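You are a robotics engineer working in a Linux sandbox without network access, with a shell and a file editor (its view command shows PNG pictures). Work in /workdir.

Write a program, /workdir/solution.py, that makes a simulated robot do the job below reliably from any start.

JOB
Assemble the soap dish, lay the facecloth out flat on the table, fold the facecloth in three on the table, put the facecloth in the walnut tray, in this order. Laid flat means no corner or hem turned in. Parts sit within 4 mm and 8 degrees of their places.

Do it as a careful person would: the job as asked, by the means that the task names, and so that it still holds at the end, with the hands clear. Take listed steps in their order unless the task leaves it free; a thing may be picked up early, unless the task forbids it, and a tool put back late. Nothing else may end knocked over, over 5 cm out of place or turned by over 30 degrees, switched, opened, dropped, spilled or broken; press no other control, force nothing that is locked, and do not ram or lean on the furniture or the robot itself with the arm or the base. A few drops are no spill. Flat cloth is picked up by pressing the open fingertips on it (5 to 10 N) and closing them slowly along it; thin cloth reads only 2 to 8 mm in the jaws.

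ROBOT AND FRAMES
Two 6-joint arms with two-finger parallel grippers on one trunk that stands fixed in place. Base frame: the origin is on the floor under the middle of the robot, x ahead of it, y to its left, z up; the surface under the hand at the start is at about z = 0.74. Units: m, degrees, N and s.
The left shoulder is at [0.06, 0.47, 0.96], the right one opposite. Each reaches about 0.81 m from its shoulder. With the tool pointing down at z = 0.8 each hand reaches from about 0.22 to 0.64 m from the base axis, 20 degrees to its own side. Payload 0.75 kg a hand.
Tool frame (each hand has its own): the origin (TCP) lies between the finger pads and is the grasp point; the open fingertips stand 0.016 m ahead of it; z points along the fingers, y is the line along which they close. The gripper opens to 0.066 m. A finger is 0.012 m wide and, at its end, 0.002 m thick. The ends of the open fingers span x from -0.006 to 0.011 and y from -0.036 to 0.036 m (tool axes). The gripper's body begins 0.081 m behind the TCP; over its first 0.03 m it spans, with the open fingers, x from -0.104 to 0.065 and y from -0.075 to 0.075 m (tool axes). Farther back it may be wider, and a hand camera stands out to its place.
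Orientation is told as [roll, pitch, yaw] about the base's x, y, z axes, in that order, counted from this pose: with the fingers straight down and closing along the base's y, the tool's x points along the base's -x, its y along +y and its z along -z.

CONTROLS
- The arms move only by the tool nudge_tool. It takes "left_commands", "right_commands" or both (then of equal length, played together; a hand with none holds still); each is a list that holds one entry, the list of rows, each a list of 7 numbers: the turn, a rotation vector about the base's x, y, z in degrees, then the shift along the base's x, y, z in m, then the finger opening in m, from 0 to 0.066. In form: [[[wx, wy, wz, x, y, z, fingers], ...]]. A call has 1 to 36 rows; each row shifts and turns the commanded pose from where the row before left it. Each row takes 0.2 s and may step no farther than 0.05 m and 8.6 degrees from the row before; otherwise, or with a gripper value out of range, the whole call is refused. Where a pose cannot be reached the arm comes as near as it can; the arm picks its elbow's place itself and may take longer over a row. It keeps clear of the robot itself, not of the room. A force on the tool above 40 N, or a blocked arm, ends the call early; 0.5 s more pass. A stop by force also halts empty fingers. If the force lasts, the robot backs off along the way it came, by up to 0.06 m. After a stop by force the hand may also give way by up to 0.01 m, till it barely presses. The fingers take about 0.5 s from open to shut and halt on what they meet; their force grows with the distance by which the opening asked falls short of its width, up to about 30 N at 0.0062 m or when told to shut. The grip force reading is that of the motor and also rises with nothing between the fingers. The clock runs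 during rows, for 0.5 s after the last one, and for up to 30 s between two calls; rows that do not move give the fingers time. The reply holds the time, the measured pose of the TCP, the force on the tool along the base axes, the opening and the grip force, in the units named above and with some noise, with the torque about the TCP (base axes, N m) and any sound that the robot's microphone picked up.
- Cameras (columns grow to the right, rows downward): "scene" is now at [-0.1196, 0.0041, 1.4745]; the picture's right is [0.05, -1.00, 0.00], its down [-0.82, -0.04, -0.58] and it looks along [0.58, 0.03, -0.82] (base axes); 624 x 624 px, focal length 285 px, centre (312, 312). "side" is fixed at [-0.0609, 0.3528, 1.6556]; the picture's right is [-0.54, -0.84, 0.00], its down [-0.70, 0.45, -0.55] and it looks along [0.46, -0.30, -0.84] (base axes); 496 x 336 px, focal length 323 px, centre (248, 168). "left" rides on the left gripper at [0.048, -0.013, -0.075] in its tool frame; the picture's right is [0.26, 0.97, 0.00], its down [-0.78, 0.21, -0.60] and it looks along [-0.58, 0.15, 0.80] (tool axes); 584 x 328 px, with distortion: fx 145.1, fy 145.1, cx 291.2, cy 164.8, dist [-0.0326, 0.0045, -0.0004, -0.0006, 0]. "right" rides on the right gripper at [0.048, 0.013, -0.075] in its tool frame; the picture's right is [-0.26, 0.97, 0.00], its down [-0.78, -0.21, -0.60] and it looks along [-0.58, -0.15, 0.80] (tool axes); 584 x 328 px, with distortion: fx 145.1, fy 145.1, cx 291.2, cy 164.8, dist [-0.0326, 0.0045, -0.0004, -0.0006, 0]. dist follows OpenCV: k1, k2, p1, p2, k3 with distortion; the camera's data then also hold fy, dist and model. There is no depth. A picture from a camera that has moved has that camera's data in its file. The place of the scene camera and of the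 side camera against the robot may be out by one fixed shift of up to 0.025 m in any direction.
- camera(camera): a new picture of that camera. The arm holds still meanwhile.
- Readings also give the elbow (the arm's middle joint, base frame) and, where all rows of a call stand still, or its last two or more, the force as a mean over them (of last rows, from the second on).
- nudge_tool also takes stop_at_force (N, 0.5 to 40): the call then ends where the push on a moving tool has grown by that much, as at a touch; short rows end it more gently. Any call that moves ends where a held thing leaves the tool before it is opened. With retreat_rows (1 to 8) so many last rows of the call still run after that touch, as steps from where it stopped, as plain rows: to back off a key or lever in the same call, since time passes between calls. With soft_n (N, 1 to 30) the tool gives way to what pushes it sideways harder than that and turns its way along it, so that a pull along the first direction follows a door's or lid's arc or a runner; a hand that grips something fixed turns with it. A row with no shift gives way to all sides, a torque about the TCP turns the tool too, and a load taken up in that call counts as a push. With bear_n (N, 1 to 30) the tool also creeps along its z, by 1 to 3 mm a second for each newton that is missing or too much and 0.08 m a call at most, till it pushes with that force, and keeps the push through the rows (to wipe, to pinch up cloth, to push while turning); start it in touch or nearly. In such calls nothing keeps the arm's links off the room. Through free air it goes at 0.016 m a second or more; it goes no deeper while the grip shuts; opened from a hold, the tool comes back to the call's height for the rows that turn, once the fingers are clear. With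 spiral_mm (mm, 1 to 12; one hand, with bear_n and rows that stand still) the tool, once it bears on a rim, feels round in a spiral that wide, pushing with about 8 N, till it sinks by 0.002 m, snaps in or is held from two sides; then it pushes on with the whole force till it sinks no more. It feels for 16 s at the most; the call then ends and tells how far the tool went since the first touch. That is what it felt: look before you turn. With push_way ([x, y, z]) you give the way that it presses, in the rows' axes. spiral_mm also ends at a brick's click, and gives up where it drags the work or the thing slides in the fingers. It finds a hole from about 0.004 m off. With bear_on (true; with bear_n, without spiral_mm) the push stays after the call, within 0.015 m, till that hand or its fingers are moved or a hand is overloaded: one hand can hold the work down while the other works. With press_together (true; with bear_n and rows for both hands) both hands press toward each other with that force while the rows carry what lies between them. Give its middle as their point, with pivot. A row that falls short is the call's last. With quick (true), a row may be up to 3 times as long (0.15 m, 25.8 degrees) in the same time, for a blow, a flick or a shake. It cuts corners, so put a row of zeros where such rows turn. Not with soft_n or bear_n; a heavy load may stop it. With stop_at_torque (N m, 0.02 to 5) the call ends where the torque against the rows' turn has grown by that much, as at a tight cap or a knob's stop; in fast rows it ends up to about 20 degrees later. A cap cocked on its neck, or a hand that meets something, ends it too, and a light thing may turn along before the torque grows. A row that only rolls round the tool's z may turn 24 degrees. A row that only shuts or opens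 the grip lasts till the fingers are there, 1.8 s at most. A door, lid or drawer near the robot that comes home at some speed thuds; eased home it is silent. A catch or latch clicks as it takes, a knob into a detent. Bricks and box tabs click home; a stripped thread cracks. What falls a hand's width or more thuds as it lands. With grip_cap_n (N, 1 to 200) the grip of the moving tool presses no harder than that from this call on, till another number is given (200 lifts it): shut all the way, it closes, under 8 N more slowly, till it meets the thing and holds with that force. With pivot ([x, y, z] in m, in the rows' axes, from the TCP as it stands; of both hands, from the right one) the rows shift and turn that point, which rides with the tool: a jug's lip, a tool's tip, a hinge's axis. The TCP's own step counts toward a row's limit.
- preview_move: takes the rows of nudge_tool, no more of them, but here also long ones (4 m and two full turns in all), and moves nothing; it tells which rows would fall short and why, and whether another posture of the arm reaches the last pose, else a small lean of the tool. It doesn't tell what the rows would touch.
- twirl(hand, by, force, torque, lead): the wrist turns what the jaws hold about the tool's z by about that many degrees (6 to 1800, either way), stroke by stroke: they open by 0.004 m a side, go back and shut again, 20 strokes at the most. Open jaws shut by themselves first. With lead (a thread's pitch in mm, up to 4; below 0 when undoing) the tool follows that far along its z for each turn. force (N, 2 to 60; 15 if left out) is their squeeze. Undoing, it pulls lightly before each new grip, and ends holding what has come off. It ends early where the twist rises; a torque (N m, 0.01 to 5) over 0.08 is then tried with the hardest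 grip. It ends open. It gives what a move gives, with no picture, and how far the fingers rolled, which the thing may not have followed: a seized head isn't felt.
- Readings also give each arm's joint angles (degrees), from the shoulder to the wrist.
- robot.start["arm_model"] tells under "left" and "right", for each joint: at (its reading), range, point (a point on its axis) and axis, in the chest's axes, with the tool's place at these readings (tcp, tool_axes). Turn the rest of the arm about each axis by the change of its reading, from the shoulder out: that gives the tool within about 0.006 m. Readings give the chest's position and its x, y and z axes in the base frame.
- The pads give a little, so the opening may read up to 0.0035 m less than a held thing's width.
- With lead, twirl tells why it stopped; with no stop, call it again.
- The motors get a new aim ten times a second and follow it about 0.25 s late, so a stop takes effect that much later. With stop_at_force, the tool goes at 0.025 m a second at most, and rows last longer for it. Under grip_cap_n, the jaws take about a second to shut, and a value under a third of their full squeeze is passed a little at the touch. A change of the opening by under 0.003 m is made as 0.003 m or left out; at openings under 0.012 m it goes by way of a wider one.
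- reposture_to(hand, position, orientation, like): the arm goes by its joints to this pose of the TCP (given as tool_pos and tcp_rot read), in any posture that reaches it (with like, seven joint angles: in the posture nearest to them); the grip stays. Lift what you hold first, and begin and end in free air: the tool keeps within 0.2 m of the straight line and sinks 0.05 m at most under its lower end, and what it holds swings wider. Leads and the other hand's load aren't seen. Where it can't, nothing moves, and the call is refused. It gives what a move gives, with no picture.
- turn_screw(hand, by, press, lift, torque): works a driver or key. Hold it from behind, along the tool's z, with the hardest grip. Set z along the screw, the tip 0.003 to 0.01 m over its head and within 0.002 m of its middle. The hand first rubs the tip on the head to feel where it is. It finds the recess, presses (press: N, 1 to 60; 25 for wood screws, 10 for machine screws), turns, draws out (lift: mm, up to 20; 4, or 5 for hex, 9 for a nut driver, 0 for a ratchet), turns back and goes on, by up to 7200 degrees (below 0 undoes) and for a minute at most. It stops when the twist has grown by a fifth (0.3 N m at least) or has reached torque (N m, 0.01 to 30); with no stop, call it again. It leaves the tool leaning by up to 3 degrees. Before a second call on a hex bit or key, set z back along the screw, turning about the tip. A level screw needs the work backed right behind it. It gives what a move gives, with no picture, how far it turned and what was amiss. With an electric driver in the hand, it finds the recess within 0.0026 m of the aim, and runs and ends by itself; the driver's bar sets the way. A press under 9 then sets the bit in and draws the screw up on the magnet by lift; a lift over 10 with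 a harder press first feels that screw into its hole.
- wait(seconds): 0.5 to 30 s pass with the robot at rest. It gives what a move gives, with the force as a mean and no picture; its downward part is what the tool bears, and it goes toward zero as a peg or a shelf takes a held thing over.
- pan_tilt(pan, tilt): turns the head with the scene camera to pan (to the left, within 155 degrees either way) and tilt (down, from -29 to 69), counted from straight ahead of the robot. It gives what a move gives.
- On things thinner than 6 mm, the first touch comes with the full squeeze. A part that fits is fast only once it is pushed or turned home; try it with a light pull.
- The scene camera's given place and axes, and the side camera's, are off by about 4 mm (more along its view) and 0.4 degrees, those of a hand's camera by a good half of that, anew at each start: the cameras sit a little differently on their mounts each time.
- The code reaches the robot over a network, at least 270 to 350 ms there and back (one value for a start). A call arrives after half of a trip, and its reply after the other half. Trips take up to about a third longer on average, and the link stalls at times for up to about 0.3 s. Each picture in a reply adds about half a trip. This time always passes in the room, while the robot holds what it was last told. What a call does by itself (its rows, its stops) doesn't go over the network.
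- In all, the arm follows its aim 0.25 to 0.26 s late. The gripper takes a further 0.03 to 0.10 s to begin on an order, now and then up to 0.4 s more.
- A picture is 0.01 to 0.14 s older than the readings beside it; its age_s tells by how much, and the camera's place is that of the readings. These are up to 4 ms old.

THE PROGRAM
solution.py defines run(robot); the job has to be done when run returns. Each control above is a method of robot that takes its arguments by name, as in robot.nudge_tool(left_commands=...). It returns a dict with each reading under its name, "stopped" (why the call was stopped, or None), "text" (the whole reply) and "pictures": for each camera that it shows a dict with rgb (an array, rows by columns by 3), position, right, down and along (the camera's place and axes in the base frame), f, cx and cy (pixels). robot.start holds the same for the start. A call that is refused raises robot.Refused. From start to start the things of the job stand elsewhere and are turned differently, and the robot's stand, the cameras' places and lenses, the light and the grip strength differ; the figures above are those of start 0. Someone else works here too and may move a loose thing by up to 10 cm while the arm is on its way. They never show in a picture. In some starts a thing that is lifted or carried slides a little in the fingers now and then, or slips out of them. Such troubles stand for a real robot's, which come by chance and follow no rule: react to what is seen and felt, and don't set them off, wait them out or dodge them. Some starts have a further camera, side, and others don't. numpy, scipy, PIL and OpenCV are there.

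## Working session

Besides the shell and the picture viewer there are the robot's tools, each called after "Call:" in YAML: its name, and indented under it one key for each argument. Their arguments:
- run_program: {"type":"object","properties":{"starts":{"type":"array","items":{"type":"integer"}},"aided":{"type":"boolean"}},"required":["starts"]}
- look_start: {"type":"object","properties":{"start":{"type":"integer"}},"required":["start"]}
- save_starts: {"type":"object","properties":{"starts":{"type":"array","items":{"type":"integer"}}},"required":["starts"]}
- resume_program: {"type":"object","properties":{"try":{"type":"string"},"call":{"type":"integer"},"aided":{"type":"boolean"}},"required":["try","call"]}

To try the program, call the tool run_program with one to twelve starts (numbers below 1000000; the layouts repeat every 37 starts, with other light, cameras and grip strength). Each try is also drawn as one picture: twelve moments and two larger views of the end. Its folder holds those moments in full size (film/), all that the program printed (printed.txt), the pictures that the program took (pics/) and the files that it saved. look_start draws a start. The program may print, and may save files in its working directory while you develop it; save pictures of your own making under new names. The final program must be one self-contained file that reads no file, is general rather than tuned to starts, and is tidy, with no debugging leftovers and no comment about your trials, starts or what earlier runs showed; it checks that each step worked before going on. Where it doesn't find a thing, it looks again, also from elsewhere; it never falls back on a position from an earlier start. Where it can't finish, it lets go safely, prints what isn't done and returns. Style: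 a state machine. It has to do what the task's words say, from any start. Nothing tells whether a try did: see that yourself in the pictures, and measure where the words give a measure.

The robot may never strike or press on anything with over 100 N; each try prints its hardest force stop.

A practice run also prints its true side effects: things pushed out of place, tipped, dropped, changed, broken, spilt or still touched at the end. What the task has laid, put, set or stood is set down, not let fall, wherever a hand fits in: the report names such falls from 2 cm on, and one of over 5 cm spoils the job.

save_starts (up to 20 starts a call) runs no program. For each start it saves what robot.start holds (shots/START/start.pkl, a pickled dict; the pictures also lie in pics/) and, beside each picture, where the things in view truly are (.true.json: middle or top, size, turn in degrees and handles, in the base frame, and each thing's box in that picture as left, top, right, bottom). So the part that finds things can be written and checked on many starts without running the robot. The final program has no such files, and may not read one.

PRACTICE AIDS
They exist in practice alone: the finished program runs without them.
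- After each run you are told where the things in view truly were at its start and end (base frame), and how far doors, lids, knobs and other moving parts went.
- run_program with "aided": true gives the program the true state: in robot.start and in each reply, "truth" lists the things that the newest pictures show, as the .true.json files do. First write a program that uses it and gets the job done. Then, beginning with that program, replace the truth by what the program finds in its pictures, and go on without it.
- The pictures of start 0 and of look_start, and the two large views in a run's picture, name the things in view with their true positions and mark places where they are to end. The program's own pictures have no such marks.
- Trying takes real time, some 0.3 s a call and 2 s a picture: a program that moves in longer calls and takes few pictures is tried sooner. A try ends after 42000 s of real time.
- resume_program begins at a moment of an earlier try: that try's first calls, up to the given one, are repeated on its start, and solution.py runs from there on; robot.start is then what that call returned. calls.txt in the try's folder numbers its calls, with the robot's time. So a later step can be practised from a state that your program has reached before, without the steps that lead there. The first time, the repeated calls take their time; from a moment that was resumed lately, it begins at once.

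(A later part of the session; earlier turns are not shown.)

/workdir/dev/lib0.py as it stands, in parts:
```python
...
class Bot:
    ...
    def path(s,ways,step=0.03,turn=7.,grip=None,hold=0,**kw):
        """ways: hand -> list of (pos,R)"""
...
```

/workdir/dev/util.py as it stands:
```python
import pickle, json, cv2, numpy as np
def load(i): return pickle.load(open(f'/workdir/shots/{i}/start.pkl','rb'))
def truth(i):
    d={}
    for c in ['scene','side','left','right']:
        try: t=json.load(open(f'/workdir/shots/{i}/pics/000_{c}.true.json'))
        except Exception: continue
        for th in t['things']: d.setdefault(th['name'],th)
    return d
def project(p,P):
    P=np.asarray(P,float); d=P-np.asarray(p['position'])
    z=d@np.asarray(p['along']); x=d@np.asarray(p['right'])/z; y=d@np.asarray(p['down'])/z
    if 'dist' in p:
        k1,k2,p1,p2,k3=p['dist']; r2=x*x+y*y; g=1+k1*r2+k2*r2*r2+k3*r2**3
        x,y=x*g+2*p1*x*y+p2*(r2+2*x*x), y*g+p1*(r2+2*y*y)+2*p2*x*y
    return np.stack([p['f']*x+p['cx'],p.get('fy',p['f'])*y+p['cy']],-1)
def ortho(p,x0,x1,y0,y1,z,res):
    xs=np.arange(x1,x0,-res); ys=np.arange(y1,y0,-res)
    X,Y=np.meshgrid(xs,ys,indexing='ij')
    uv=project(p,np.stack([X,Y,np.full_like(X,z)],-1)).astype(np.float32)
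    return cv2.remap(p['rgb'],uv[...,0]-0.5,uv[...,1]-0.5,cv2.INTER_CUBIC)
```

```bash
cd /workdir; cat dev/f_handle.py; cat dev/g_spread.py; cat dev/exp.py; cat dev/dbg.py
```

```text
from e_base import *  # JOIN

PAD = np.array([0.0044, 0.0, FINGERTIP])    # the middle between the fingertips, in the tool's axes
DECK_FRONT, DECK_TOP = 0.195, 0.83
RIM = 0.008
PINCH_OPENING, PINCH_INSET = 0.04, 0.013
CORNERS = np.array([[-1, 1], [1, 1], [1, -1], [-1, -1]]) / 2      # near left, far left, far right, near right
SIGN = {"left": 1, "right": -1}


def hand_points(opening):
    """Points on the outside of the fingers and of the gripper's body, in the tool's axes."""
    rings = [((-0.002, 0.011), opening / 2 + 0.003, 0.016), ((-0.005, 0.011), opening / 2 + 0.009, 0.006),
             ((-0.008, 0.012), opening / 2 + 0.016, -0.004), ((-0.015, 0.015), opening / 2 + 0.028, -0.025),
             ((0.04, 0.065), 0.03, -0.07), ((-0.04, 0.04), 0.075, -0.081), ((-0.104, 0.065), 0.04, -0.081)]
    return np.array([(x, sign * y, z) for xs, y, z in rings for x in xs for sign in (1, -1)])


def lean_of(tool):
    return float(np.degrees(np.arccos(np.clip(-tool[2, 2], -1, 1))))


def yaw_of(tool):
    """The yaw that the tool would have if it were set upright by the shortest way."""
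    return heading(-(turn(lean_of(tool) * unit(np.cross(tool[:, 2], -UP))) @ tool)[:, 0])


def tips_at(hand, place, yaw):
    tool = reaching(hand, place + FINGERTIP * UP, yaw)
    return place - tool @ PAD, tool


class Handler(Station):
    """Knows where a hand fits, and pinches, carries and lets go of cloth."""

    def room(self, places):
        """How far places on the table are from the nearest tray."""
        return np.minimum(*(self.things[name].distance(places) for name in TRAYS))

    def leaflet_room(self, places):
        if not len(self.leaflet):
            return np.full(np.shape(places)[:-1], 1.0)
        return spatial.cKDTree(self.leaflet).query(np.asarray(places)[..., :2])[0]

    def fits(self, position, tool, opening):
        """Whether a hand in this pose is clear of the deck, the leaflet, the trays and what is on the grey one."""
        points = position + hand_points(opening) @ tool.T
        height = points[:, 2] - TABLE
        blocked = (points[:, 0] < DECK_FRONT) & (points[:, 2] < DECK_TOP)
        blocked |= self.leaflet_room(points) < 0.02 - 0.1 * height
        for name, thing in self.things.items():
            distance = thing.distance(points)
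            over = distance < 0.003 if name != "walnut tray" else np.abs(distance + RIM / 2) < RIM / 2 + 0.003
            blocked |= over & (points[:, 2] < thing.foot[2] + thing.shape.size[2] + 0.004)
        return not blocked.any()

    def floor(self, place):
        return TRAY_FLOOR if self.things["walnut tray"].distance(place) < 0 else TABLE

    def pinch_pose(self, hand, tip, inset=PINCH_INSET):
        """The best pose for pinching up a tip of the cloth, with both fingertips level: (cost, pose or None)."""
        spot = tip.place + inset * way(tip.inward)
        spot = at(spot, self.floor(spot) + 0.003)
        outward = heading(spot - SHOULDER[hand])
        options = [(lean / 30) ** 2 + (skew / 30) ** 2 for skew in (0, 15, -15, 30, -30, 45, -45) for lean in range(0, 49, 4)]
        for k in np.argsort(options, kind="stable"):
            yaw = wrap(tip.inward - 90 + (0, 15, -15, 30, -30, 45, -45)[k // 13], 180)
            tool = pointing(yaw, 4 * (k % 13), outward + wrap(yaw - outward, 180))
            position = spot - tool @ PAD
            if reachable(hand, position, tool) and self.fits(position, tool, PINCH_OPENING):
                return options[k], (position, tool)
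        return np.inf, None

    def choose_place(self, width=SHORT):
        """The corners of a free place on the table for the flat cloth, where the hands reach them best."""
        own = CORNERS * [LONG + SHORT - width, width]
        rim = np.vstack([np.linspace(own[i - 1], own[i], 15, endpoint=False) for i in (1, 2, 3, 0)])
        centres = Plan((0.44, -0.06), 0.16, 0.005).grid().reshape(-1, 1, 2)
        shoulders = np.array([SHOULDER[h][:2] for h in ("left", "left", "right", "right")])
        best = (np.inf, None)
        for yaw in range(-21, 40, 3):
            places = centres + rim @ rot_z(yaw)[:2, :2].T
            corners = places[:, ::15]
            room = self.room(places).min(1)
            cost = np.linalg.norm(corners - shoulders, axis=2).max(1) - 2 * np.minimum(room, 0.04) - 6 * np.minimum(room, 0.02)
            cost += 10 * np.maximum(0.26 - corners[..., 0].min(1), 0) + 3 * np.maximum(corners[..., 0].max(1) - 0.63, 0)
            cost += 3 * np.maximum(0.11 - self.leaflet_room(corners[:, 1:3]).min(1), 0)
            if cost.min() < best[0]:
                best = (cost.min(), corners[cost.argmin()])
        return best[1]

    def tips(self, hand):
        position, tool = self.arms.pose(hand)
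        return position + tool @ PAD

    def holds(self, hand):
        return self.arms.width(hand) > 0.0012

    def pinch(self, tips, inset=PINCH_INSET):
        """Pinches up a tip of the cloth with each of these hands, if it is still there; whether all hold it."""
        poses = {h: self.pinch_pose(h, tip, inset)[1] for h, tip in tips.items()}
        self.travel({h: (p + 0.07 * UP, tool) for h, (p, tool) in poses.items()}, jaw=PINCH_OPENING)
        for hand, tip in tips.items():
            outline = find_cloth(self.eyes.look(hand), self.floor(tip.place) + 0.003)
            if outline is None or np.linalg.norm(outline.points - tip.place, axis=1).min() > 0.02:
                return False
            seen = min(outline.tips(), key=lambda t: np.linalg.norm(t.place - tip.place), default=tip)
            print("      seen", hand, (seen.place - tip.place).round(3), round(seen.angle), round(tip.angle))  # DEV
            if np.linalg.norm(seen.place - tip.place) < 0.025:
                poses[hand] = (poses[hand][0] + at(seen.place - tip.place, 0), poses[hand][1])
        self.arms.go({h: (p + 0.03 * UP, tool) for h, (p, tool) in poses.items()}, step=0.02)
        self.arms.go({h: (p + 0.006 * UP, tool) for h, (p, tool) in poses.items()}, step=0.012)
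        print("      off", *[(self.arms.position(h) - poses[h][0]).round(3) for h in poses], [round(lean_of(t)) for _, t in poses.values()])  # DEV
        return self.press_and_close(tips, PINCH_OPENING)

    def press_and_close(self, hands, opening):
        self.arms.jaws(hands, opening, 5, bear_n=7)
        closing = [[0.0] * 6 + [w] for w in np.r_[np.arange(opening - 0.005, 0.013, -0.005), 0.0, 0.0]]
        if not self.arms.send(dict.fromkeys(hands, closing), bear_n=7):
            self.arms.jaws(hands, 0.0, 2)
        print("      held", [self.arms.width(h) for h in hands])  # DEV
        return all(map(self.holds, hands))

    def carry(self, paths, **options):
        """paths: for each hand a list of (place of the fingertips, yaw). Whether all hands still hold the cloth."""
        paths = {h: [tips_at(h, *stop) for stop in path] for h, path in paths.items()}
        if not self.arms.follow(paths, **options):
            print("      cut short:", self.arms.reply["stopped"], [l for l in self.arms.reply["text"].split("\n") if "reach" in l])  # DEV
        return all(map(self.holds, paths))

    def let_go(self, hands, opening=0.03):
        self.arms.jaws(hands, opening, 2)
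        self.arms.go({h: (self.arms.position(h) + 0.08 * UP, self.arms.tool(h)) for h in hands}, step=0.015)
from f_handle import *  # JOIN

LOW = TABLE + 0.012
DRAG_HEIGHT = TABLE + 0.025
CLOTH_REACH = 0.68


def between(a, b, share):
    return a + share * (b - a)


class ClothWork(Handler):
    """Drags, spreads, folds and stows the cloth."""

    def look_at_cloth(self):
        self.travel(ASIDE)
        self.scene = self.eyes.look("scene")
        self.leaflet = find_leaflet(self.scene)
        return find_cloth(self.scene)

    def best_pair(self, outline, avoid):
        """The two tips that most likely are neighbouring corners which the hands can take: (cost, tips by hand)."""
        tips = [t for t in outline.tips() if t.doubt() < 6]
        costs = {(h, t): self.pinch_pose(h, t)[0] for h in HANDS for t in tips}
        best = (np.inf, None)
        for left in tips:
            for right in tips:
                line = left.place - right.place
                span = np.linalg.norm(line)
                if 0.17 < span < LONG + 0.02 and abs(wrap(heading(line) - 90)) < 110:
                    cost = left.doubt() + right.doubt() + 0.5 * (costs["left", left] + costs["right", right])
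                    cost += max(SHORT - 0.02 - span, 0) / 0.02 + 2.0 * (span > SHORT + 0.015) + abs(wrap(heading(line) - 90)) / 90
                    cost += abs(abs(wrap(left.inward - right.inward)) - 90) / 30
                    cost += 3.0 * all(np.linalg.norm(t.place - avoid, axis=1).min() < 0.08 for t in (left, right))
                    if cost < best[0]:
                        best = (cost, {"left": left, "right": right})
        return best

    def best_drag(self, outline, place):
        """The tip, the hand and the path by which the cloth is best drawn open toward a corner of its place."""
        best = (np.inf, None)
        for tip in outline.tips():
            for hand in HANDS:
                cost = min(tip.doubt(), 6) + 0.5 * self.pinch_pose(hand, tip)[0]
                for corner in between(place, place.mean(0), 0.15):
                    path = [tip.place, corner]
                    via = between(place[1], place[2], 0.3) + 0.08 * unit(place[0] - place[1])
                    if self.things["grey tray"].distance(np.linspace(*path, 20)).min() < 0.12 and tip.place[1] > via[1] > corner[1]:
                        path.insert(1, via)
                    places = np.vstack([np.linspace(a, b, 12)[1:] for a, b in zip(path, path[1:])])
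                    within = np.linalg.norm(places - SHOULDER[hand][:2], axis=1) < CLOTH_REACH
                    places = places[:np.argmin(np.r_[within, False])]
                    run = np.linalg.norm(places[-1] - tip.place) if len(places) else 0.0
                    if run > 0.05:
                        total = cost + (wrap(heading(places[0] - tip.place) - tip.inward - 180) / 45) ** 2 - 6 * run
                        if total < best[0]:
                            best = (total, (hand, tip, places))
        return best[1]

    def drag(self, hand, tip, places):
        if self.pinch({hand: tip}):
            start, yaw = self.tips(hand), yaw_of(self.arms.tool(hand))
            spin = np.clip(wrap(heading(places[-1] - places[max(len(places) - 4, 0)]) - tip.inward - 180), -45, 45)
            stops = [(at(start, self.height_over(start)), yaw)]
            stops += [(at(p, self.height_over(p)), yaw + spin * k / len(places)) for k, p in enumerate(places) if k % 2]
            self.carry({hand: stops + [(at(places[-1], LOW), yaw + spin)]})
        self.let_go([hand])

    def height_over(self, place):
        """How high the fingertips pass over a place when they drag the cloth."""
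        if self.things["grey tray"].distance(place) < 0.04:
            return TABLE + 0.08
        return DRAG_HEIGHT + 0.025 * (self.things["walnut tray"].distance(place) < 0.03)

    def spread(self, tips):
        """Lifts the cloth by two corners, lets it hang and lays it down toward the robot. Returns where they lie."""
        line = tips["left"].place - tips["right"].place
        width = LONG if np.linalg.norm(line) > SHORT + 0.015 else SHORT
        place = self.choose_place(width)
        if self.pinch(tips):
            along, across, near = unit(place[1] - place[0]), heading(place[0] - place[3]), between(place[0], place[3], 0.5)
            middle = between(tips["left"].place, tips["right"].place, 0.5)
            yaws = {h: yaw_of(self.arms.tool(h)) for h in HANDS}
            hang = LONG + SHORT - width - 0.02

            def stops(centre, z, share=1.0):
                spin = share * wrap(across - heading(line))
                span = between(np.linalg.norm(line) - 0.03, width - 0.03, share)
                return {h: (at(centre + SIGN[h] * span / 2 * way(heading(line) + spin), z), np.clip(yaws[h] + spin, -75, 75))
                        for h in HANDS}

            top = near + (hang + 0.02) * along
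            rise = [stops(middle, TABLE + 0.06, 0.0)]
            rise += [stops(between(middle, top, k), TABLE + between(0.06, hang + 0.04, k), k) for k in (0.33, 0.67, 1.0)]
            fall = [stops(near + hang * along, TABLE + hang), stops(near + 0.06 * along, TABLE + 0.045),
                    stops(near + 0.025 * along, LOW)]
            for leg in (rise, fall):
                self.carry({h: [stop[h] for stop in leg] for h in HANDS})
            print("      laid at", *[self.tips(h) for h in HANDS])  # DEV
        self.let_go(HANDS)
        return place[[0, 3]]

    def fold(self, tips, goals, floor):
        """Carries two corners of the cloth over to lie at two places."""
        held = self.pinch(tips)
        if held:
            paths = {}
            for hand, other in zip(HANDS, HANDS[::-1]):
                start, yaw = self.tips(hand)[:2], yaw_of(self.arms.tool(hand))
                end = goals[hand] + 0.013 * unit(goals[other] - goals[hand]) - 0.025 * unit(goals[hand] - tips[hand].place)
                paths[hand] = [(at(between(start, end, share), floor + z), yaw)
                               for share, z in ((0.1, 0.035), (0.5, 0.08), (0.8, 0.04), (1.0, 0.012))]
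            held = self.carry({h: path[:-1] for h, path in paths.items()}, step=0.02)
            held = self.carry({h: path[-1:] for h, path in paths.items()}, step=0.012)
            print("      off", *[(self.tips(h) - paths[h][-1][0]).round(3) for h in HANDS])  # DEV
        self.let_go(HANDS)
        return held
import sys,os,time; sys.path.insert(0,'/workdir/dev')
from g_spread import *
from dbg import *
from util import load
def start_no(): return int(os.getcwd().split('start')[-1].split('_')[0])
def begin(robot,cls=Station,fresh=False):
    """station with calibration, from the cache where there is one"""
    d=Dbg(robot); n=start_no(); f='/workdir/cal/%d.pkl'%n
    if os.path.exists(f) and not fresh:
        c=pickle.load(open(f,'rb'))
        real=d.start
        d.start=dict(real); d.start['pictures']=c['pictures']
        s=cls(d); s.arms.offsets=c['offsets']; s.arms.friction=c['friction']; s.eyes.mounts=c['mounts']; s.eyes.given_mounts=c['given']; s.things=c['things']
    else:
        s=cls(d); met=Station.survey(s); print('met',{k:round(v,1) for k,v in met.items()},list(s.things))
        pickle.dump(dict(pictures={k:robot.start['pictures'][k] for k in MOUNT_SPREAD},offsets=s.arms.offsets,friction=s.arms.friction,mounts=s.eyes.mounts,given=s.eyes.given_mounts,things=s.things),open(f,'wb'))
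    d.extra=lambda:dict(mounts=s.eyes.mounts,given=s.eyes.given_mounts,offsets=s.arms.offsets,things=dict(s.things))
    return d,s
def view_of(p):
    """calibrated view from a saved picture"""
    class A: offsets=p['offsets']
    e=Eyes.__new__(Eyes); e.arms=A; e.mounts=p['mounts']; e.given_mounts=p['given']
    return e.view(p['cam'],p)
def looker(d,s):
    def look(tag,aside=True):
        if aside: s.travel(ASIDE)
        d.tag=tag; v=s.eyes.look('scene'); d.tag=''
        c=d.truth.get('facecloth')
        if c: print('   pic',d.n-1,tag,c['own_corners'],c['lies_open'],c['top_z'],{k:v for k,v in c.items() if k not in('own_corners','lies_open','top_z','name','corners','box','centre')})
        return find_cloth(v)
    return look
def flat(o):
    r=o.rectangle(0)
    return r and max(t.doubt() for t in r)<1.5 and np.all(np.abs(sides(r)-[LONG,SHORT-.005]*2)<0.016) and r
def flatten(d,s,tag=''):
    avoid=np.zeros((1,2))
    for i in range(8):
        d.tag=tag+'s%d'%i; o=s.look_at_cloth(); d.tag=''
        c=d.truth['facecloth']; r=o.rectangle(0)
        print('  look',d.n-1,c['lies_open'],c['top_z'],'area %.2f'%(o.area/.0896),r and (sides(r).round(3).tolist(),[round(t.doubt(),1) for t in r]),'t',s.arms.reply['t'])
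        if flat(o) and max(s.pinch_pose(h,t)[0] for h,t in zip(('left','left','right','right'),r))<2: return r
        cost,pair=s.best_pair(o,avoid)
        if cost<5:
            print('   spread %.1f'%cost,*[t.place for t in pair.values()]); avoid=s.spread(pair)
        else:
            hand,tip,places=s.best_drag(o,s.choose_place()); print('   drag (pair %.1f)'%cost,hand,tip.place,places[-1]); s.drag(hand,tip,places)
def foldit(d,s,r):
    C=np.array([t.place for t in r])
    ok=s.fold(dict(left=r[0],right=r[3]),dict(left=between(C[0],C[1],0.61),right=between(C[3],C[2],0.61)),TABLE+0.006)
    d.tag='f1'; o=s.look_at_cloth(); r=o.rectangle(0); T0=d.corners()
    def rel(T): # true corners along the cloth, from its far edge
        u=unit(C[1]+C[2]-C[0]-C[3]); return sorted(((T[:,:2]-(C[1]+C[2])/2)@u).round(3).tolist())
    print('  f1',ok,d.truth['facecloth']['lies_open'],d.truth['facecloth']['top_z'],r and sides(r),rel(T0))
    D=np.array([t.place for t in r])
    ok=s.fold(dict(left=r[1],right=r[2]),dict(left=between(D[0],D[1],0.02),right=between(D[3],D[2],0.02)),TABLE+0.014)
    d.tag='f2'; o=s.look_at_cloth(); d.tag=''; r=o.rectangle(0)
    print('  f2',ok,d.truth['facecloth']['lies_open'],d.truth['facecloth']['top_z'],r and sides(r),rel(d.corners()))
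    return o
import pickle, numpy as np
np.set_printoptions(precision=3,suppress=True,linewidth=200)
class Dbg:
    """wraps the robot: saves each picture with readings and truth"""
    def __init__(s,robot):
        s.robot=robot; s.n=0; s.truth={}; s.start=robot.start; s.Refused=robot.Refused; s.tag=''; s.take(robot.start); s.r=robot.start; s.extra=lambda:{}
    def take(s,r):
        if 'left_tool_pos' in r: s.r=r
        for t in r.get('truth',[])[::-1]: s.truth[t['name']]=t
        return r
    def __getattr__(s,k):
        f=getattr(s.robot,k); return lambda **kw: s.take(f(**kw))
    def camera(s,camera):
        r=s.take(s.robot.camera(camera=camera)); p=dict(r['pictures'][camera])
        p['reading']={k:v for k,v in s.r.items() if k not in('pictures','text','truth')}; p['truth']=dict(s.truth); p['cam']=camera; p['tag']=s.tag; p.update(s.extra())
        pickle.dump(p,open('p%03d_%s_%s.pkl'%(s.n,camera,s.tag),'wb')); s.n+=1
        return r
    def pic(s,cam,tag='',quiet=False):
        s.tag=tag; s.camera(cam); s.tag=''
        c=s.truth.get('facecloth')
        if c and not quiet: print('   pic',s.n-1,cam,tag,c['own_corners'],c['lies_open'],c['top_z'], {k:v for k,v in c.items() if k not in('own_corners','lies_open','top_z','name','corners','box','centre')})
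    def corners(s): return np.array(s.truth['facecloth']['own_corners'])
    def show(s,tag,hs=('left','right')):
        r=s.r
        print('%-10s t=%.1f stop=%s'%(tag,r['t'],r['stopped']),*['| %s %s %s F%s w%s'%(h[0],r[h+'_tool_pos'],r[h+'_tcp_rot'],r[h+'_force'],r[h+'_grip_width']) for h in hs],*[l for l in r['text'].split('\n') if 'reach' in l or 'sound' in l])
```

```bash
cd /workdir; ls; ls shots | head -50; cat dev/util.py dev/sheet.py dev/t_out.py; cat start0/pics/000_scene.true.json 2>/dev/null | head -80; ls start0/pics; cat runs/023_start5/printed.txt
```

```text
cal
dev
pics
runs
shots
solution.py
start0
view
0
1
10
11
12
13
14
15
16
17
18
19
2
20
21
22
23
24
25
26
27
28
29
3
30
31
32
33
34
35
36
37
38
39
4
5
6
7
8
9
import pickle, json, cv2, numpy as np
def load(i): return pickle.load(open(f'/workdir/shots/{i}/start.pkl','rb'))
def truth(i):
    d={}
    for c in ['scene','side','left','right']:
        try: t=json.load(open(f'/workdir/shots/{i}/pics/000_{c}.true.json'))
        except Exception: continue
        for th in t['things']: d.setdefault(th['name'],th)
    return d
def project(p,P):
    P=np.asarray(P,float); d=P-np.asarray(p['position'])
    z=d@np.asarray(p['along']); x=d@np.asarray(p['right'])/z; y=d@np.asarray(p['down'])/z
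    if 'dist' in p:
        k1,k2,p1,p2,k3=p['dist']; r2=x*x+y*y; g=1+k1*r2+k2*r2*r2+k3*r2**3
        x,y=x*g+2*p1*x*y+p2*(r2+2*x*x), y*g+p1*(r2+2*y*y)+2*p2*x*y
    return np.stack([p['f']*x+p['cx'],p.get('fy',p['f'])*y+p['cy']],-1)
def ortho(p,x0,x1,y0,y1,z,res):
    xs=np.arange(x1,x0,-res); ys=np.arange(y1,y0,-res)
    X,Y=np.meshgrid(xs,ys,indexing='ij')
    uv=project(p,np.stack([X,Y,np.full_like(X,z)],-1)).astype(np.float32)
    return cv2.remap(p['rgb'],uv[...,0]-0.5,uv[...,1]-0.5,cv2.INTER_CUBIC)
import sys,glob,pickle,cv2,numpy as np
sys.path.insert(0,'/workdir/dev'); from util import project
run=sys.argv[1]; pat=sys.argv[2] if len(sys.argv)>2 else '*'
cols=int(sys.argv[3]) if len(sys.argv)>3 else 4
if run=='last': run=sorted(glob.glob('/workdir/runs/*'))[-1].split('/')[-1][:3]
ds=[d for r in run.split(",") for d in sorted(glob.glob(f"/workdir/runs/{r}" + ("" if "_" in r else "*")))]
fs=[f for d in ds for f in sorted({f for q in pat.split(',') for f in glob.glob(f'{d}/p{q}.pkl')})]
W=1500//cols if cols>2 else 600; H=int(W*0.7)
ims=[]
for f in fs:
    p=pickle.load(open(f,'rb')); im=p['rgb']
    if p['cam']=='scene':
        c=p['truth'].get('facecloth'); u,v=project(p,c['centre'] if c else [0.47,0.0,0.82]).astype(int); k=p['f']/285; w=int(110*k); h=int(77*k); u=np.clip(u,w,624-w); v=np.clip(v,h,624-h)
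        im=im[v-h:v+h,u-w:u+w]
    elif p['cam']!='side': im=im[:,58:526]
    im=cv2.resize(im,(W,H),interpolation=cv2.INTER_CUBIC)
    cv2.putText(im,f.split('/')[-2].split('start')[-1]+' '+f.split('/')[-1][1:-4],(5,15),0,0.45,(255,255,0),1); ims.append(im)
while len(ims)%cols: ims.append(np.zeros_like(ims[0]))
cv2.imwrite('/workdir/view/s.png',np.vstack([np.hstack(ims[i:i+cols]) for i in range(0,len(ims),cols)])[:,:,::-1])
print(ds,len(fs))
import sys,glob; sys.path.insert(0,'/workdir/dev')
from exp import *
from d_cloth import *
from t_plan import planpic
def outpic(p,W,half=0.25,extra=None):
    v=view_of(p); o=find_cloth(v)
    centre=o.points.mean(0) if o is not None else (0.4,0)
    im=planpic(p,centre,half,2*half/W); plan=Plan(centre,half,2*half/W); n=len(im)-1
    px=lambda q:tuple(int(round(x)) for x in (n-plan.cells(q))[::-1])
    if o is not None:
        for q in o.points[::2]: cv2.circle(im,px(q),0,(255,0,0),-1)
        for t in o.tips():
            cv2.line(im,px(t.place),px(t.place+0.02*way(t.inward)),(255,255,255),1)
            cv2.putText(im,'%d/%d'%(t.angle,t.blunt*1000),px(t.place-0.015*way(t.inward)+[0,0.015]),0,0.35,(0,0,160),1)
        cv2.putText(im,'a%.2f'%(o.area/0.0896),(5,30),0,0.45,(255,255,0),1)
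        if extra: extra(im,o,px,p)
    im=im[:W,:W].copy(); return cv2.copyMakeBorder(im,0,W-im.shape[0],0,W-im.shape[1],0)
def files(run,pat):
    if run=='last': run=sorted(glob.glob('/workdir/runs/*'))[-1].split('/')[-1][:3]
    ds=[d for r in run.split(',') for d in sorted(glob.glob(f'/workdir/runs/{r}' + ('' if '_' in r else '*')))]
    return [f for d in ds for f in sorted({f for q in pat.split(',') for f in glob.glob(f'{d}/p{q}.pkl')})]
def main(extra=None):
    pat=sys.argv[2] if len(sys.argv)>2 else '*scene_?*'; cols=int(sys.argv[3]) if len(sys.argv)>3 else 4
    half=float(sys.argv[4]) if len(sys.argv)>4 else 0.25
    W=min(1500//cols,600); ims=[]
    for f in files(sys.argv[1],pat):
        p=pickle.load(open(f,'rb'))
        if 'mounts' not in p: continue
        im=outpic(p,W,half,extra)
        cv2.putText(im,f.split('/')[-2].split('start')[-1]+' '+f.split('/')[-1][1:-4],(5,15),0,0.45,(255,255,0),1); ims.append(im)
    while len(ims)%cols: ims.append(np.zeros_like(ims[0]))
    cv2.imwrite('/workdir/view/s.png',np.vstack([np.hstack(ims[i:i+cols]) for i in range(0,len(ims),cols)])[:,:,::-1]); print(len(ims))
if __name__=='__main__': main()
000_left.json
000_left.png
000_right.json
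000_right.png
000_scene.json
000_scene.png
000_side.json
000_side.png
  look 0 0.34 0.789 area 0.37 None t 4.7
   drag (pair 8.5) right [0.459 0.026] [ 0.284 -0.249]
      seen right [ 0.002 -0.003] 91 95
      off [0.003 0.002 0.012] [32]
      held [0.0041]
  look 2 0.65 0.775 area 0.67 ([0.236, 0.168, 0.326, 0.28], [np.float64(1.7), np.float64(0.0), np.float64(0.5), np.float64(1.6)]) t 41.4
   spread 3.7 [0.321 0.008] [ 0.287 -0.27 ]
      seen left [-0.005  0.002] 107 110
      seen right [-0.011 -0.004] 81 77
      off [-0.001 -0.     0.009] [-0.002 -0.     0.006] [0, 0]
      held [0.0043, 0.0027]
      laid at [0.284 0.001 0.767] [ 0.282 -0.26   0.766]
  look 5 0.87 0.765 area 0.86 ([0.238, 0.277, 0.314, 0.285], [np.float64(2.3), np.float64(0.0), np.float64(0.0), np.float64(2.3)]) t 77.9
   spread 0.3 [0.491 0.076] [ 0.567 -0.191]
      seen left [0.002 0.   ] 90 91
      seen right [0.002 0.   ] 89 90
      off [ 0.001 -0.     0.012] [ 0.    -0.001  0.009] [8, 4]
      held [0.0032, 0.0029]
      laid at [ 0.28  -0.003  0.771] [ 0.281 -0.257  0.763]
  look 8 1.0 0.749 area 1.01 ([0.327, 0.276, 0.322, 0.277], [np.float64(0.2), np.float64(0.1), np.float64(0.0), np.float64(0.0)]) t 128.6
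      seen left [-0.002  0.002] 93 95
      seen right [-0.003  0.   ] 90 94
      off [-0.    -0.001  0.009] [-0.001 -0.001  0.005] [4, 0]
      held [0.0041, 0.0029]
      off [-0.001 -0.004  0.001] [-0.001  0.004  0.001]
  f1 True 0.67 0.758 [0.204 0.275 0.211 0.285] [-0.117, -0.112, -0.012, -0.009]
      seen left [ 0.004 -0.001] 97 98
      seen right [-0.001 -0.001] 95 93
      off [0.    0.001 0.011] [0.002 0.001 0.011] [32, 0]
      held [0.0057, 0.0038]
      off [-0.003 -0.005  0.001] [-0.002  0.007  0.005]
  f2 True 0.38 0.769 [0.138 0.287 0.133 0.267] [-0.246, -0.242, -0.155, -0.153]
```

View /workdir/start0/pics/000_scene.png

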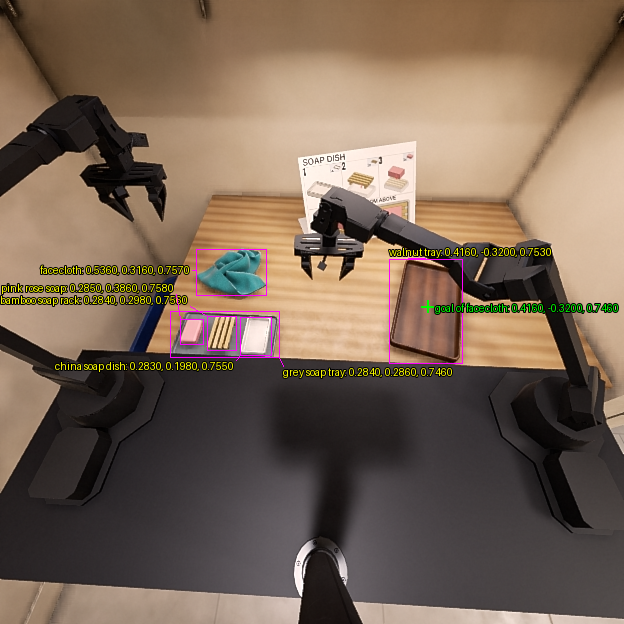

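```bash
cd /workdir; python3 - <<'E'
import sys; sys.path.insert(0,'dev')
from util import *
t=truth(0)
for k,v in t.items(): print(k,v)
for i in range(37):
    t=truth(i)
    g=lambda n:(t[n]['centre'] if 'centre' in t[n] else t[n].get('middle'), t[n].get('turn')) if n in t else None
    print(i,*[g(n) for n in('grey soap tray','china soap dish','bamboo soap rack','pink rose soap')])
E
```

```text
china soap dish {'name': 'china soap dish', 'centre': [0.283, 0.198, 0.755], 'size': [0.118, 0.07, 0.018], 'yaw': -1.0, 'tilt': 0, 'foot_top_z': [0.746, 0.764], 'box': [240, 317, 271, 355]}
bamboo soap rack {'name': 'bamboo soap rack', 'centre': [0.284, 0.298, 0.756], 'size': [0.105, 0.058, 0.021], 'yaw': -1.0, 'tilt': 0, 'foot_top_z': [0.746, 0.767], 'box': [207, 316, 236, 350]}
pink rose soap {'name': 'pink rose soap', 'centre': [0.285, 0.386, 0.758], 'size': [0.074, 0.046, 0.024], 'yaw': -1.0, 'tilt': 0, 'foot_top_z': [0.746, 0.77], 'box': [180, 319, 203, 344]}
facecloth {'name': 'facecloth', 'centre': [0.536, 0.316, 0.757], 'corners': [[0.433, 0.272, 0.759], [0.485, 0.198, 0.743], [0.64, 0.279, 0.753], [0.509, 0.437, 0.751]], 'top_z': 0.79, 'own_corners': [[0.64, 0.279, 0.753], [0.553, 0.354, 0.742], [0.555, 0.388, 0.756], [0.485, 0.198, 0.743]], 'lies_open': 0.35, 'box': [196, 249, 266, 295]}
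table {'name': 'table', 'top': [0.588, -0.128, 0.74], 'size': [1.253, 0.8], 'yaw': 90.0}
walnut tray {'name': 'walnut tray', 'top': [0.416, -0.32, 0.746], 'size': [0.174, 0.334], 'yaw': 74.0}
grey soap tray {'name': 'grey soap tray', 'centre': [0.284, 0.286, 0.746], 'size': [0.29, 0.15, 0.013], 'yaw': -91.0, 'tilt': 0, 'foot_top_z': [0.74, 0.753], 'box': [170, 311, 279, 357]}
0 ([0.284, 0.286, 0.746], None) ([0.283, 0.198, 0.755], None) ([0.284, 0.298, 0.756], None) ([0.285, 0.386, 0.758], None)
1 ([0.271, 0.253, 0.746], None) ([0.271, 0.165, 0.755], None) ([0.271, 0.265, 0.756], None) ([0.27, 0.353, 0.758], None)
2 ([0.283, 0.326, 0.746], None) ([0.286, 0.238, 0.755], None) ([0.3, 0.353, 0.756], None) ([0.28, 0.426, 0.758], None)
3 ([0.284, 0.187, 0.746], None) ([0.289, 0.099, 0.755], None) ([0.283, 0.199, 0.756], None) ([0.278, 0.287, 0.758], None)
4 ([0.304, 0.319, 0.746], None) ([0.298, 0.232, 0.755], None) ([0.305, 0.331, 0.756], None) ([0.311, 0.419, 0.758], None)
5 ([0.3, 0.199, 0.746], None) ([0.304, 0.111, 0.755], None) ([0.3, 0.211, 0.756], None) ([0.297, 0.299, 0.758], None)
6 ([0.305, 0.192, 0.746], None) ([0.294, 0.104, 0.755], None) ([0.307, 0.203, 0.756], None) ([0.296, 0.29, 0.758], None)
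7 ([0.324, 0.278, 0.746], None) ([0.324, 0.19, 0.755], None) ([0.324, 0.29, 0.756], None) ([0.329, 0.388, 0.758], None)
8 ([0.262, 0.242, 0.746], None) ([0.255, 0.154, 0.755], None) ([0.263, 0.254, 0.756], None) ([0.27, 0.342, 0.758], None)
9 ([0.3, 0.287, 0.746], None) ([0.308, 0.2, 0.755], None) ([0.299, 0.299, 0.756], None) ([0.292, 0.387, 0.758], None)
10 ([0.315, 0.34, 0.746], None) ([0.311, 0.252, 0.755], None) ([0.315, 0.352, 0.756], None) ([0.319, 0.44, 0.758], None)
11 ([0.289, 0.331, 0.746], None) ([0.293, 0.243, 0.755], None) ([0.333, 0.325, 0.754], None) ([0.285, 0.431, 0.758], None)
12 ([0.293, 0.332, 0.746], None) ([0.285, 0.244, 0.755], None) ([0.294, 0.344, 0.756], None) ([0.301, 0.432, 0.758], None)
13 ([0.287, 0.202, 0.746], None) ([0.295, 0.114, 0.755], None) ([0.287, 0.214, 0.756], None) ([0.279, 0.302, 0.758], None)
14 ([0.299, 0.202, 0.746], None) ([0.291, 0.114, 0.755], None) ([0.3, 0.214, 0.756], None) ([0.326, 0.307, 0.758], None)
15 ([0.318, 0.255, 0.746], None) ([0.313, 0.167, 0.755], None) ([0.318, 0.267, 0.756], None) ([0.292, 0.364, 0.758], None)
16 ([0.305, 0.298, 0.746], None) ([0.302, 0.21, 0.755], None) ([0.305, 0.31, 0.756], None) ([0.308, 0.398, 0.758], None)
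17 ([0.293, 0.262, 0.746], None) ([0.283, 0.174, 0.755], None) ([0.295, 0.274, 0.756], None) ([0.306, 0.361, 0.758], None)
18 ([0.253, 0.147, 0.746], None) ([0.264, 0.059, 0.755], None) ([0.252, 0.158, 0.756], None) ([0.241, 0.246, 0.758], None)
19 ([0.303, 0.329, 0.746], None) ([0.298, 0.241, 0.755], None) ([0.304, 0.341, 0.756], None) ([0.309, 0.429, 0.758], None)
20 ([0.275, 0.222, 0.746], None) ([0.274, 0.134, 0.755], None) ([0.275, 0.234, 0.756], None) ([0.276, 0.322, 0.758], None)
21 ([0.307, 0.317, 0.746], None) ([0.318, 0.23, 0.755], None) ([0.305, 0.329, 0.756], None) ([0.294, 0.416, 0.758], None)
22 ([0.284, 0.32, 0.746], None) ([0.275, 0.233, 0.755], None) ([0.285, 0.332, 0.756], None) ([0.294, 0.42, 0.758], None)
23 ([0.318, 0.287, 0.746], None) ([0.313, 0.199, 0.755], None) ([0.318, 0.299, 0.756], None) ([0.323, 0.387, 0.758], None)
24 ([0.288, 0.287, 0.746], None) ([0.283, 0.199, 0.755], None) ([0.289, 0.299, 0.756], None) ([0.294, 0.387, 0.758], None)
25 ([0.286, 0.224, 0.746], None) ([0.281, 0.136, 0.755], None) ([0.287, 0.236, 0.756], None) ([0.292, 0.324, 0.758], None)
26 ([0.302, 0.285, 0.746], None) ([0.306, 0.197, 0.755], None) ([0.302, 0.297, 0.756], None) ([0.298, 0.385, 0.758], None)
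27 ([0.251, 0.272, 0.746], None) ([0.257, 0.184, 0.755], None) ([0.25, 0.284, 0.756], None) ([0.243, 0.371, 0.758], None)
28 ([0.28, 0.314, 0.746], None) ([0.279, 0.226, 0.755], None) ([0.28, 0.326, 0.756], None) ([0.28, 0.414, 0.758], None)
29 ([0.305, 0.337, 0.746], None) ([0.314, 0.25, 0.755], None) ([0.304, 0.349, 0.756], None) ([0.295, 0.437, 0.758], None)
30 ([0.317, 0.315, 0.746], None) ([0.317, 0.227, 0.755], None) ([0.317, 0.327, 0.756], None) ([0.316, 0.415, 0.758], None)
31 ([0.311, 0.327, 0.746], None) ([0.32, 0.24, 0.755], None) ([0.31, 0.339, 0.756], None) ([0.301, 0.427, 0.758], None)
32 ([0.315, 0.235, 0.746], None) ([0.316, 0.147, 0.755], None) ([0.315, 0.247, 0.756], None) ([0.323, 0.337, 0.758], None)
33 ([0.306, 0.21, 0.746], None) ([0.301, 0.122, 0.755], None) ([0.306, 0.222, 0.756], None) ([0.311, 0.31, 0.758], None)
34 ([0.288, 0.334, 0.746], None) ([0.28, 0.247, 0.755], None) ([0.289, 0.346, 0.756], None) ([0.265, 0.428, 0.758], None)
35 ([0.292, 0.293, 0.746], None) ([0.289, 0.205, 0.755], None) ([0.3, 0.311, 0.756], None) ([0.306, 0.4, 0.758], None)
36 ([0.313, 0.221, 0.746], None) ([0.316, 0.133, 0.755], None) ([0.312, 0.233, 0.756], None) ([0.329, 0.307, 0.758], None)
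```

```bash
cd /workdir; ls pics view runs; ls runs/023_start5 runs/023_start5/*/ | head -60
```

```text
pics:

runs:
003_start0
004_start0
005_start1
005_start4
005_start6
006_start0
006_start1
006_start2
006_start7
007_start0
007_start11
007_start18
007_start27
007_start33
007_start4
007_start6
007_start8
008_start0
009_start4
010_start4
010_start7
011_start0
011_start11
011_start18
011_start27
011_start4
011_start6
012_start0
012_start18
012_start27
012_start4
013_start0
014_start0
015_start0
016_start0
016_start1
016_start11
016_start3
016_start4
016_start5
017_start11
018_start11
019_start0
020_start3
021_start5
022_start11
023_start5

view:
a.png
b.png
s.png
sheet0.png
sheet1.png
sheet2.png
sheet3.png
runs/023_start5:
calls.txt
film
film.png
p000_scene_s0.pkl
p001_right_.pkl
p002_scene_s1.pkl
p003_left_.pkl
p004_right_.pkl
p005_scene_s2.pkl
p006_left_.pkl
p007_right_.pkl
p008_scene_s3.pkl
p009_left_.pkl
p010_right_.pkl
p011_scene_f1.pkl
p012_left_f1.pkl
p013_right_f1.pkl
p014_scene_f2.pkl
pics
printed.txt
solution.py

runs/023_start5/film/:
00_0s.png
01_26s.png
02_41s.png
03_54s.png
04_70s.png
05_85s.png
06_105s.png
07_129s.png
08_136s.png
09_164s.png
10_197s.png
11_214s.png

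runs/023_start5/pics/:
000_left.json
000_left.png
000_right.json
000_right.png
000_scene.json
000_scene.png
000_side.json
000_side.png
002_scene.json
002_scene.png
005_right.json
005_right.png
017_scene.json
017_scene.png
020_left.json
020_left.png
021_right.json
021_right.png
035_scene.json
035_scene.png
038_left.json
038_left.png
```

```bash
cd /workdir; python3 - <<'E'
import cv2,numpy as np
im=cv2.imread('runs/023_start5/pics/002_scene.png')
a=cv2.resize(im[130:250,270:450],None,fx=6,fy=6,interpolation=cv2.INTER_CUBIC)
cv2.imwrite('view/a.png',a)
import sys; sys.path.insert(0,'dev')
from util import *
for i in range(37):
    t=truth(i)
    g=lambda n:(t[n]['yaw'], t[n].get('tilt')) if n in t else None
    print(i,*[g(n) for n in('grey soap tray','china soap dish','bamboo soap rack','pink rose soap')])
E
```

```text
0 (-91.0, 0) (-1.0, 0) (-1.0, 0) (-1.0, 0)
1 (-90.0, 0) (0.0, 0) (0.0, 0) (0.0, 0)
2 (-88.0, 0) (2.0, 0) (-173.0, 0) (2.0, 0)
3 (-87.0, 0) (3.0, 0) (3.0, 0) (3.0, 0)
4 (-94.0, 0) (-4.0, 0) (-4.0, 0) (-4.0, 0)
5 (-88.0, 0) (2.0, 0) (2.0, 0) (2.0, 0)
6 (-97.0, 0) (-7.0, 0) (-7.0, 0) (129.0, 0)
7 (-90.0, 0) (0.0, 0) (0.0, 0) (10.0, 0)
8 (-95.0, 0) (-5.0, 0) (-5.0, 0) (-5.0, 0)
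9 (-85.0, 0) (5.0, 0) (5.0, 0) (5.0, 0)
10 (-93.0, 0) (-3.0, 0) (-3.0, 0) (-3.0, 0)
11 (-88.0, 0) (2.0, 0) (-2.0, 4) (2.0, 0)
12 (-95.0, 0) (-5.0, 0) (-5.0, 0) (-5.0, 0)
13 (-85.0, 0) (5.0, 0) (5.0, 0) (5.0, 0)
14 (-95.0, 0) (-5.0, 0) (-5.0, 0) (7.0, 0)
15 (-93.0, 0) (-3.0, 0) (-3.0, 0) (-3.0, 0)
16 (-92.0, 0) (-2.0, 0) (-2.0, 0) (-2.0, 0)
17 (-97.0, 0) (-7.0, 0) (-7.0, 0) (-7.0, 0)
18 (-83.0, 0) (7.0, 0) (7.0, 0) (7.0, 0)
19 (-93.0, 0) (-3.0, 0) (-3.0, 0) (-3.0, 0)
20 (-91.0, 0) (-1.0, 0) (-1.0, 0) (-1.0, 0)
21 (-83.0, 0) (7.0, 0) (7.0, 0) (7.0, 0)
22 (-96.0, 0) (-6.0, 0) (-6.0, 0) (-6.0, 0)
23 (-93.0, 0) (-3.0, 0) (-3.0, 0) (-3.0, 0)
24 (-93.0, 0) (-3.0, 0) (-3.0, 0) (-3.0, 0)
25 (-93.0, 0) (-3.0, 0) (-3.0, 0) (-3.0, 0)
26 (-88.0, 0) (2.0, 0) (2.0, 0) (2.0, 0)
27 (-86.0, 0) (4.0, 0) (4.0, 0) (4.0, 0)
28 (-90.0, 0) (0.0, 0) (0.0, 0) (0.0, 0)
29 (-84.0, 0) (6.0, 0) (6.0, 0) (6.0, 0)
30 (-90.0, 0) (0.0, 0) (0.0, 0) (0.0, 0)
31 (-84.0, 0) (6.0, 0) (6.0, 0) (6.0, 0)
32 (-89.0, 0) (1.0, 0) (1.0, 0) (174.0, 0)
33 (-93.0, 0) (-3.0, 0) (-3.0, 0) (-3.0, 0)
34 (-95.0, 0) (-5.0, 0) (-5.0, 0) (177.0, 0)
35 (-92.0, 0) (-2.0, 0) (7.0, 0) (-8.0, 0)
36 (-88.0, 0) (2.0, 0) (2.0, 0) (173.0, 0)
```

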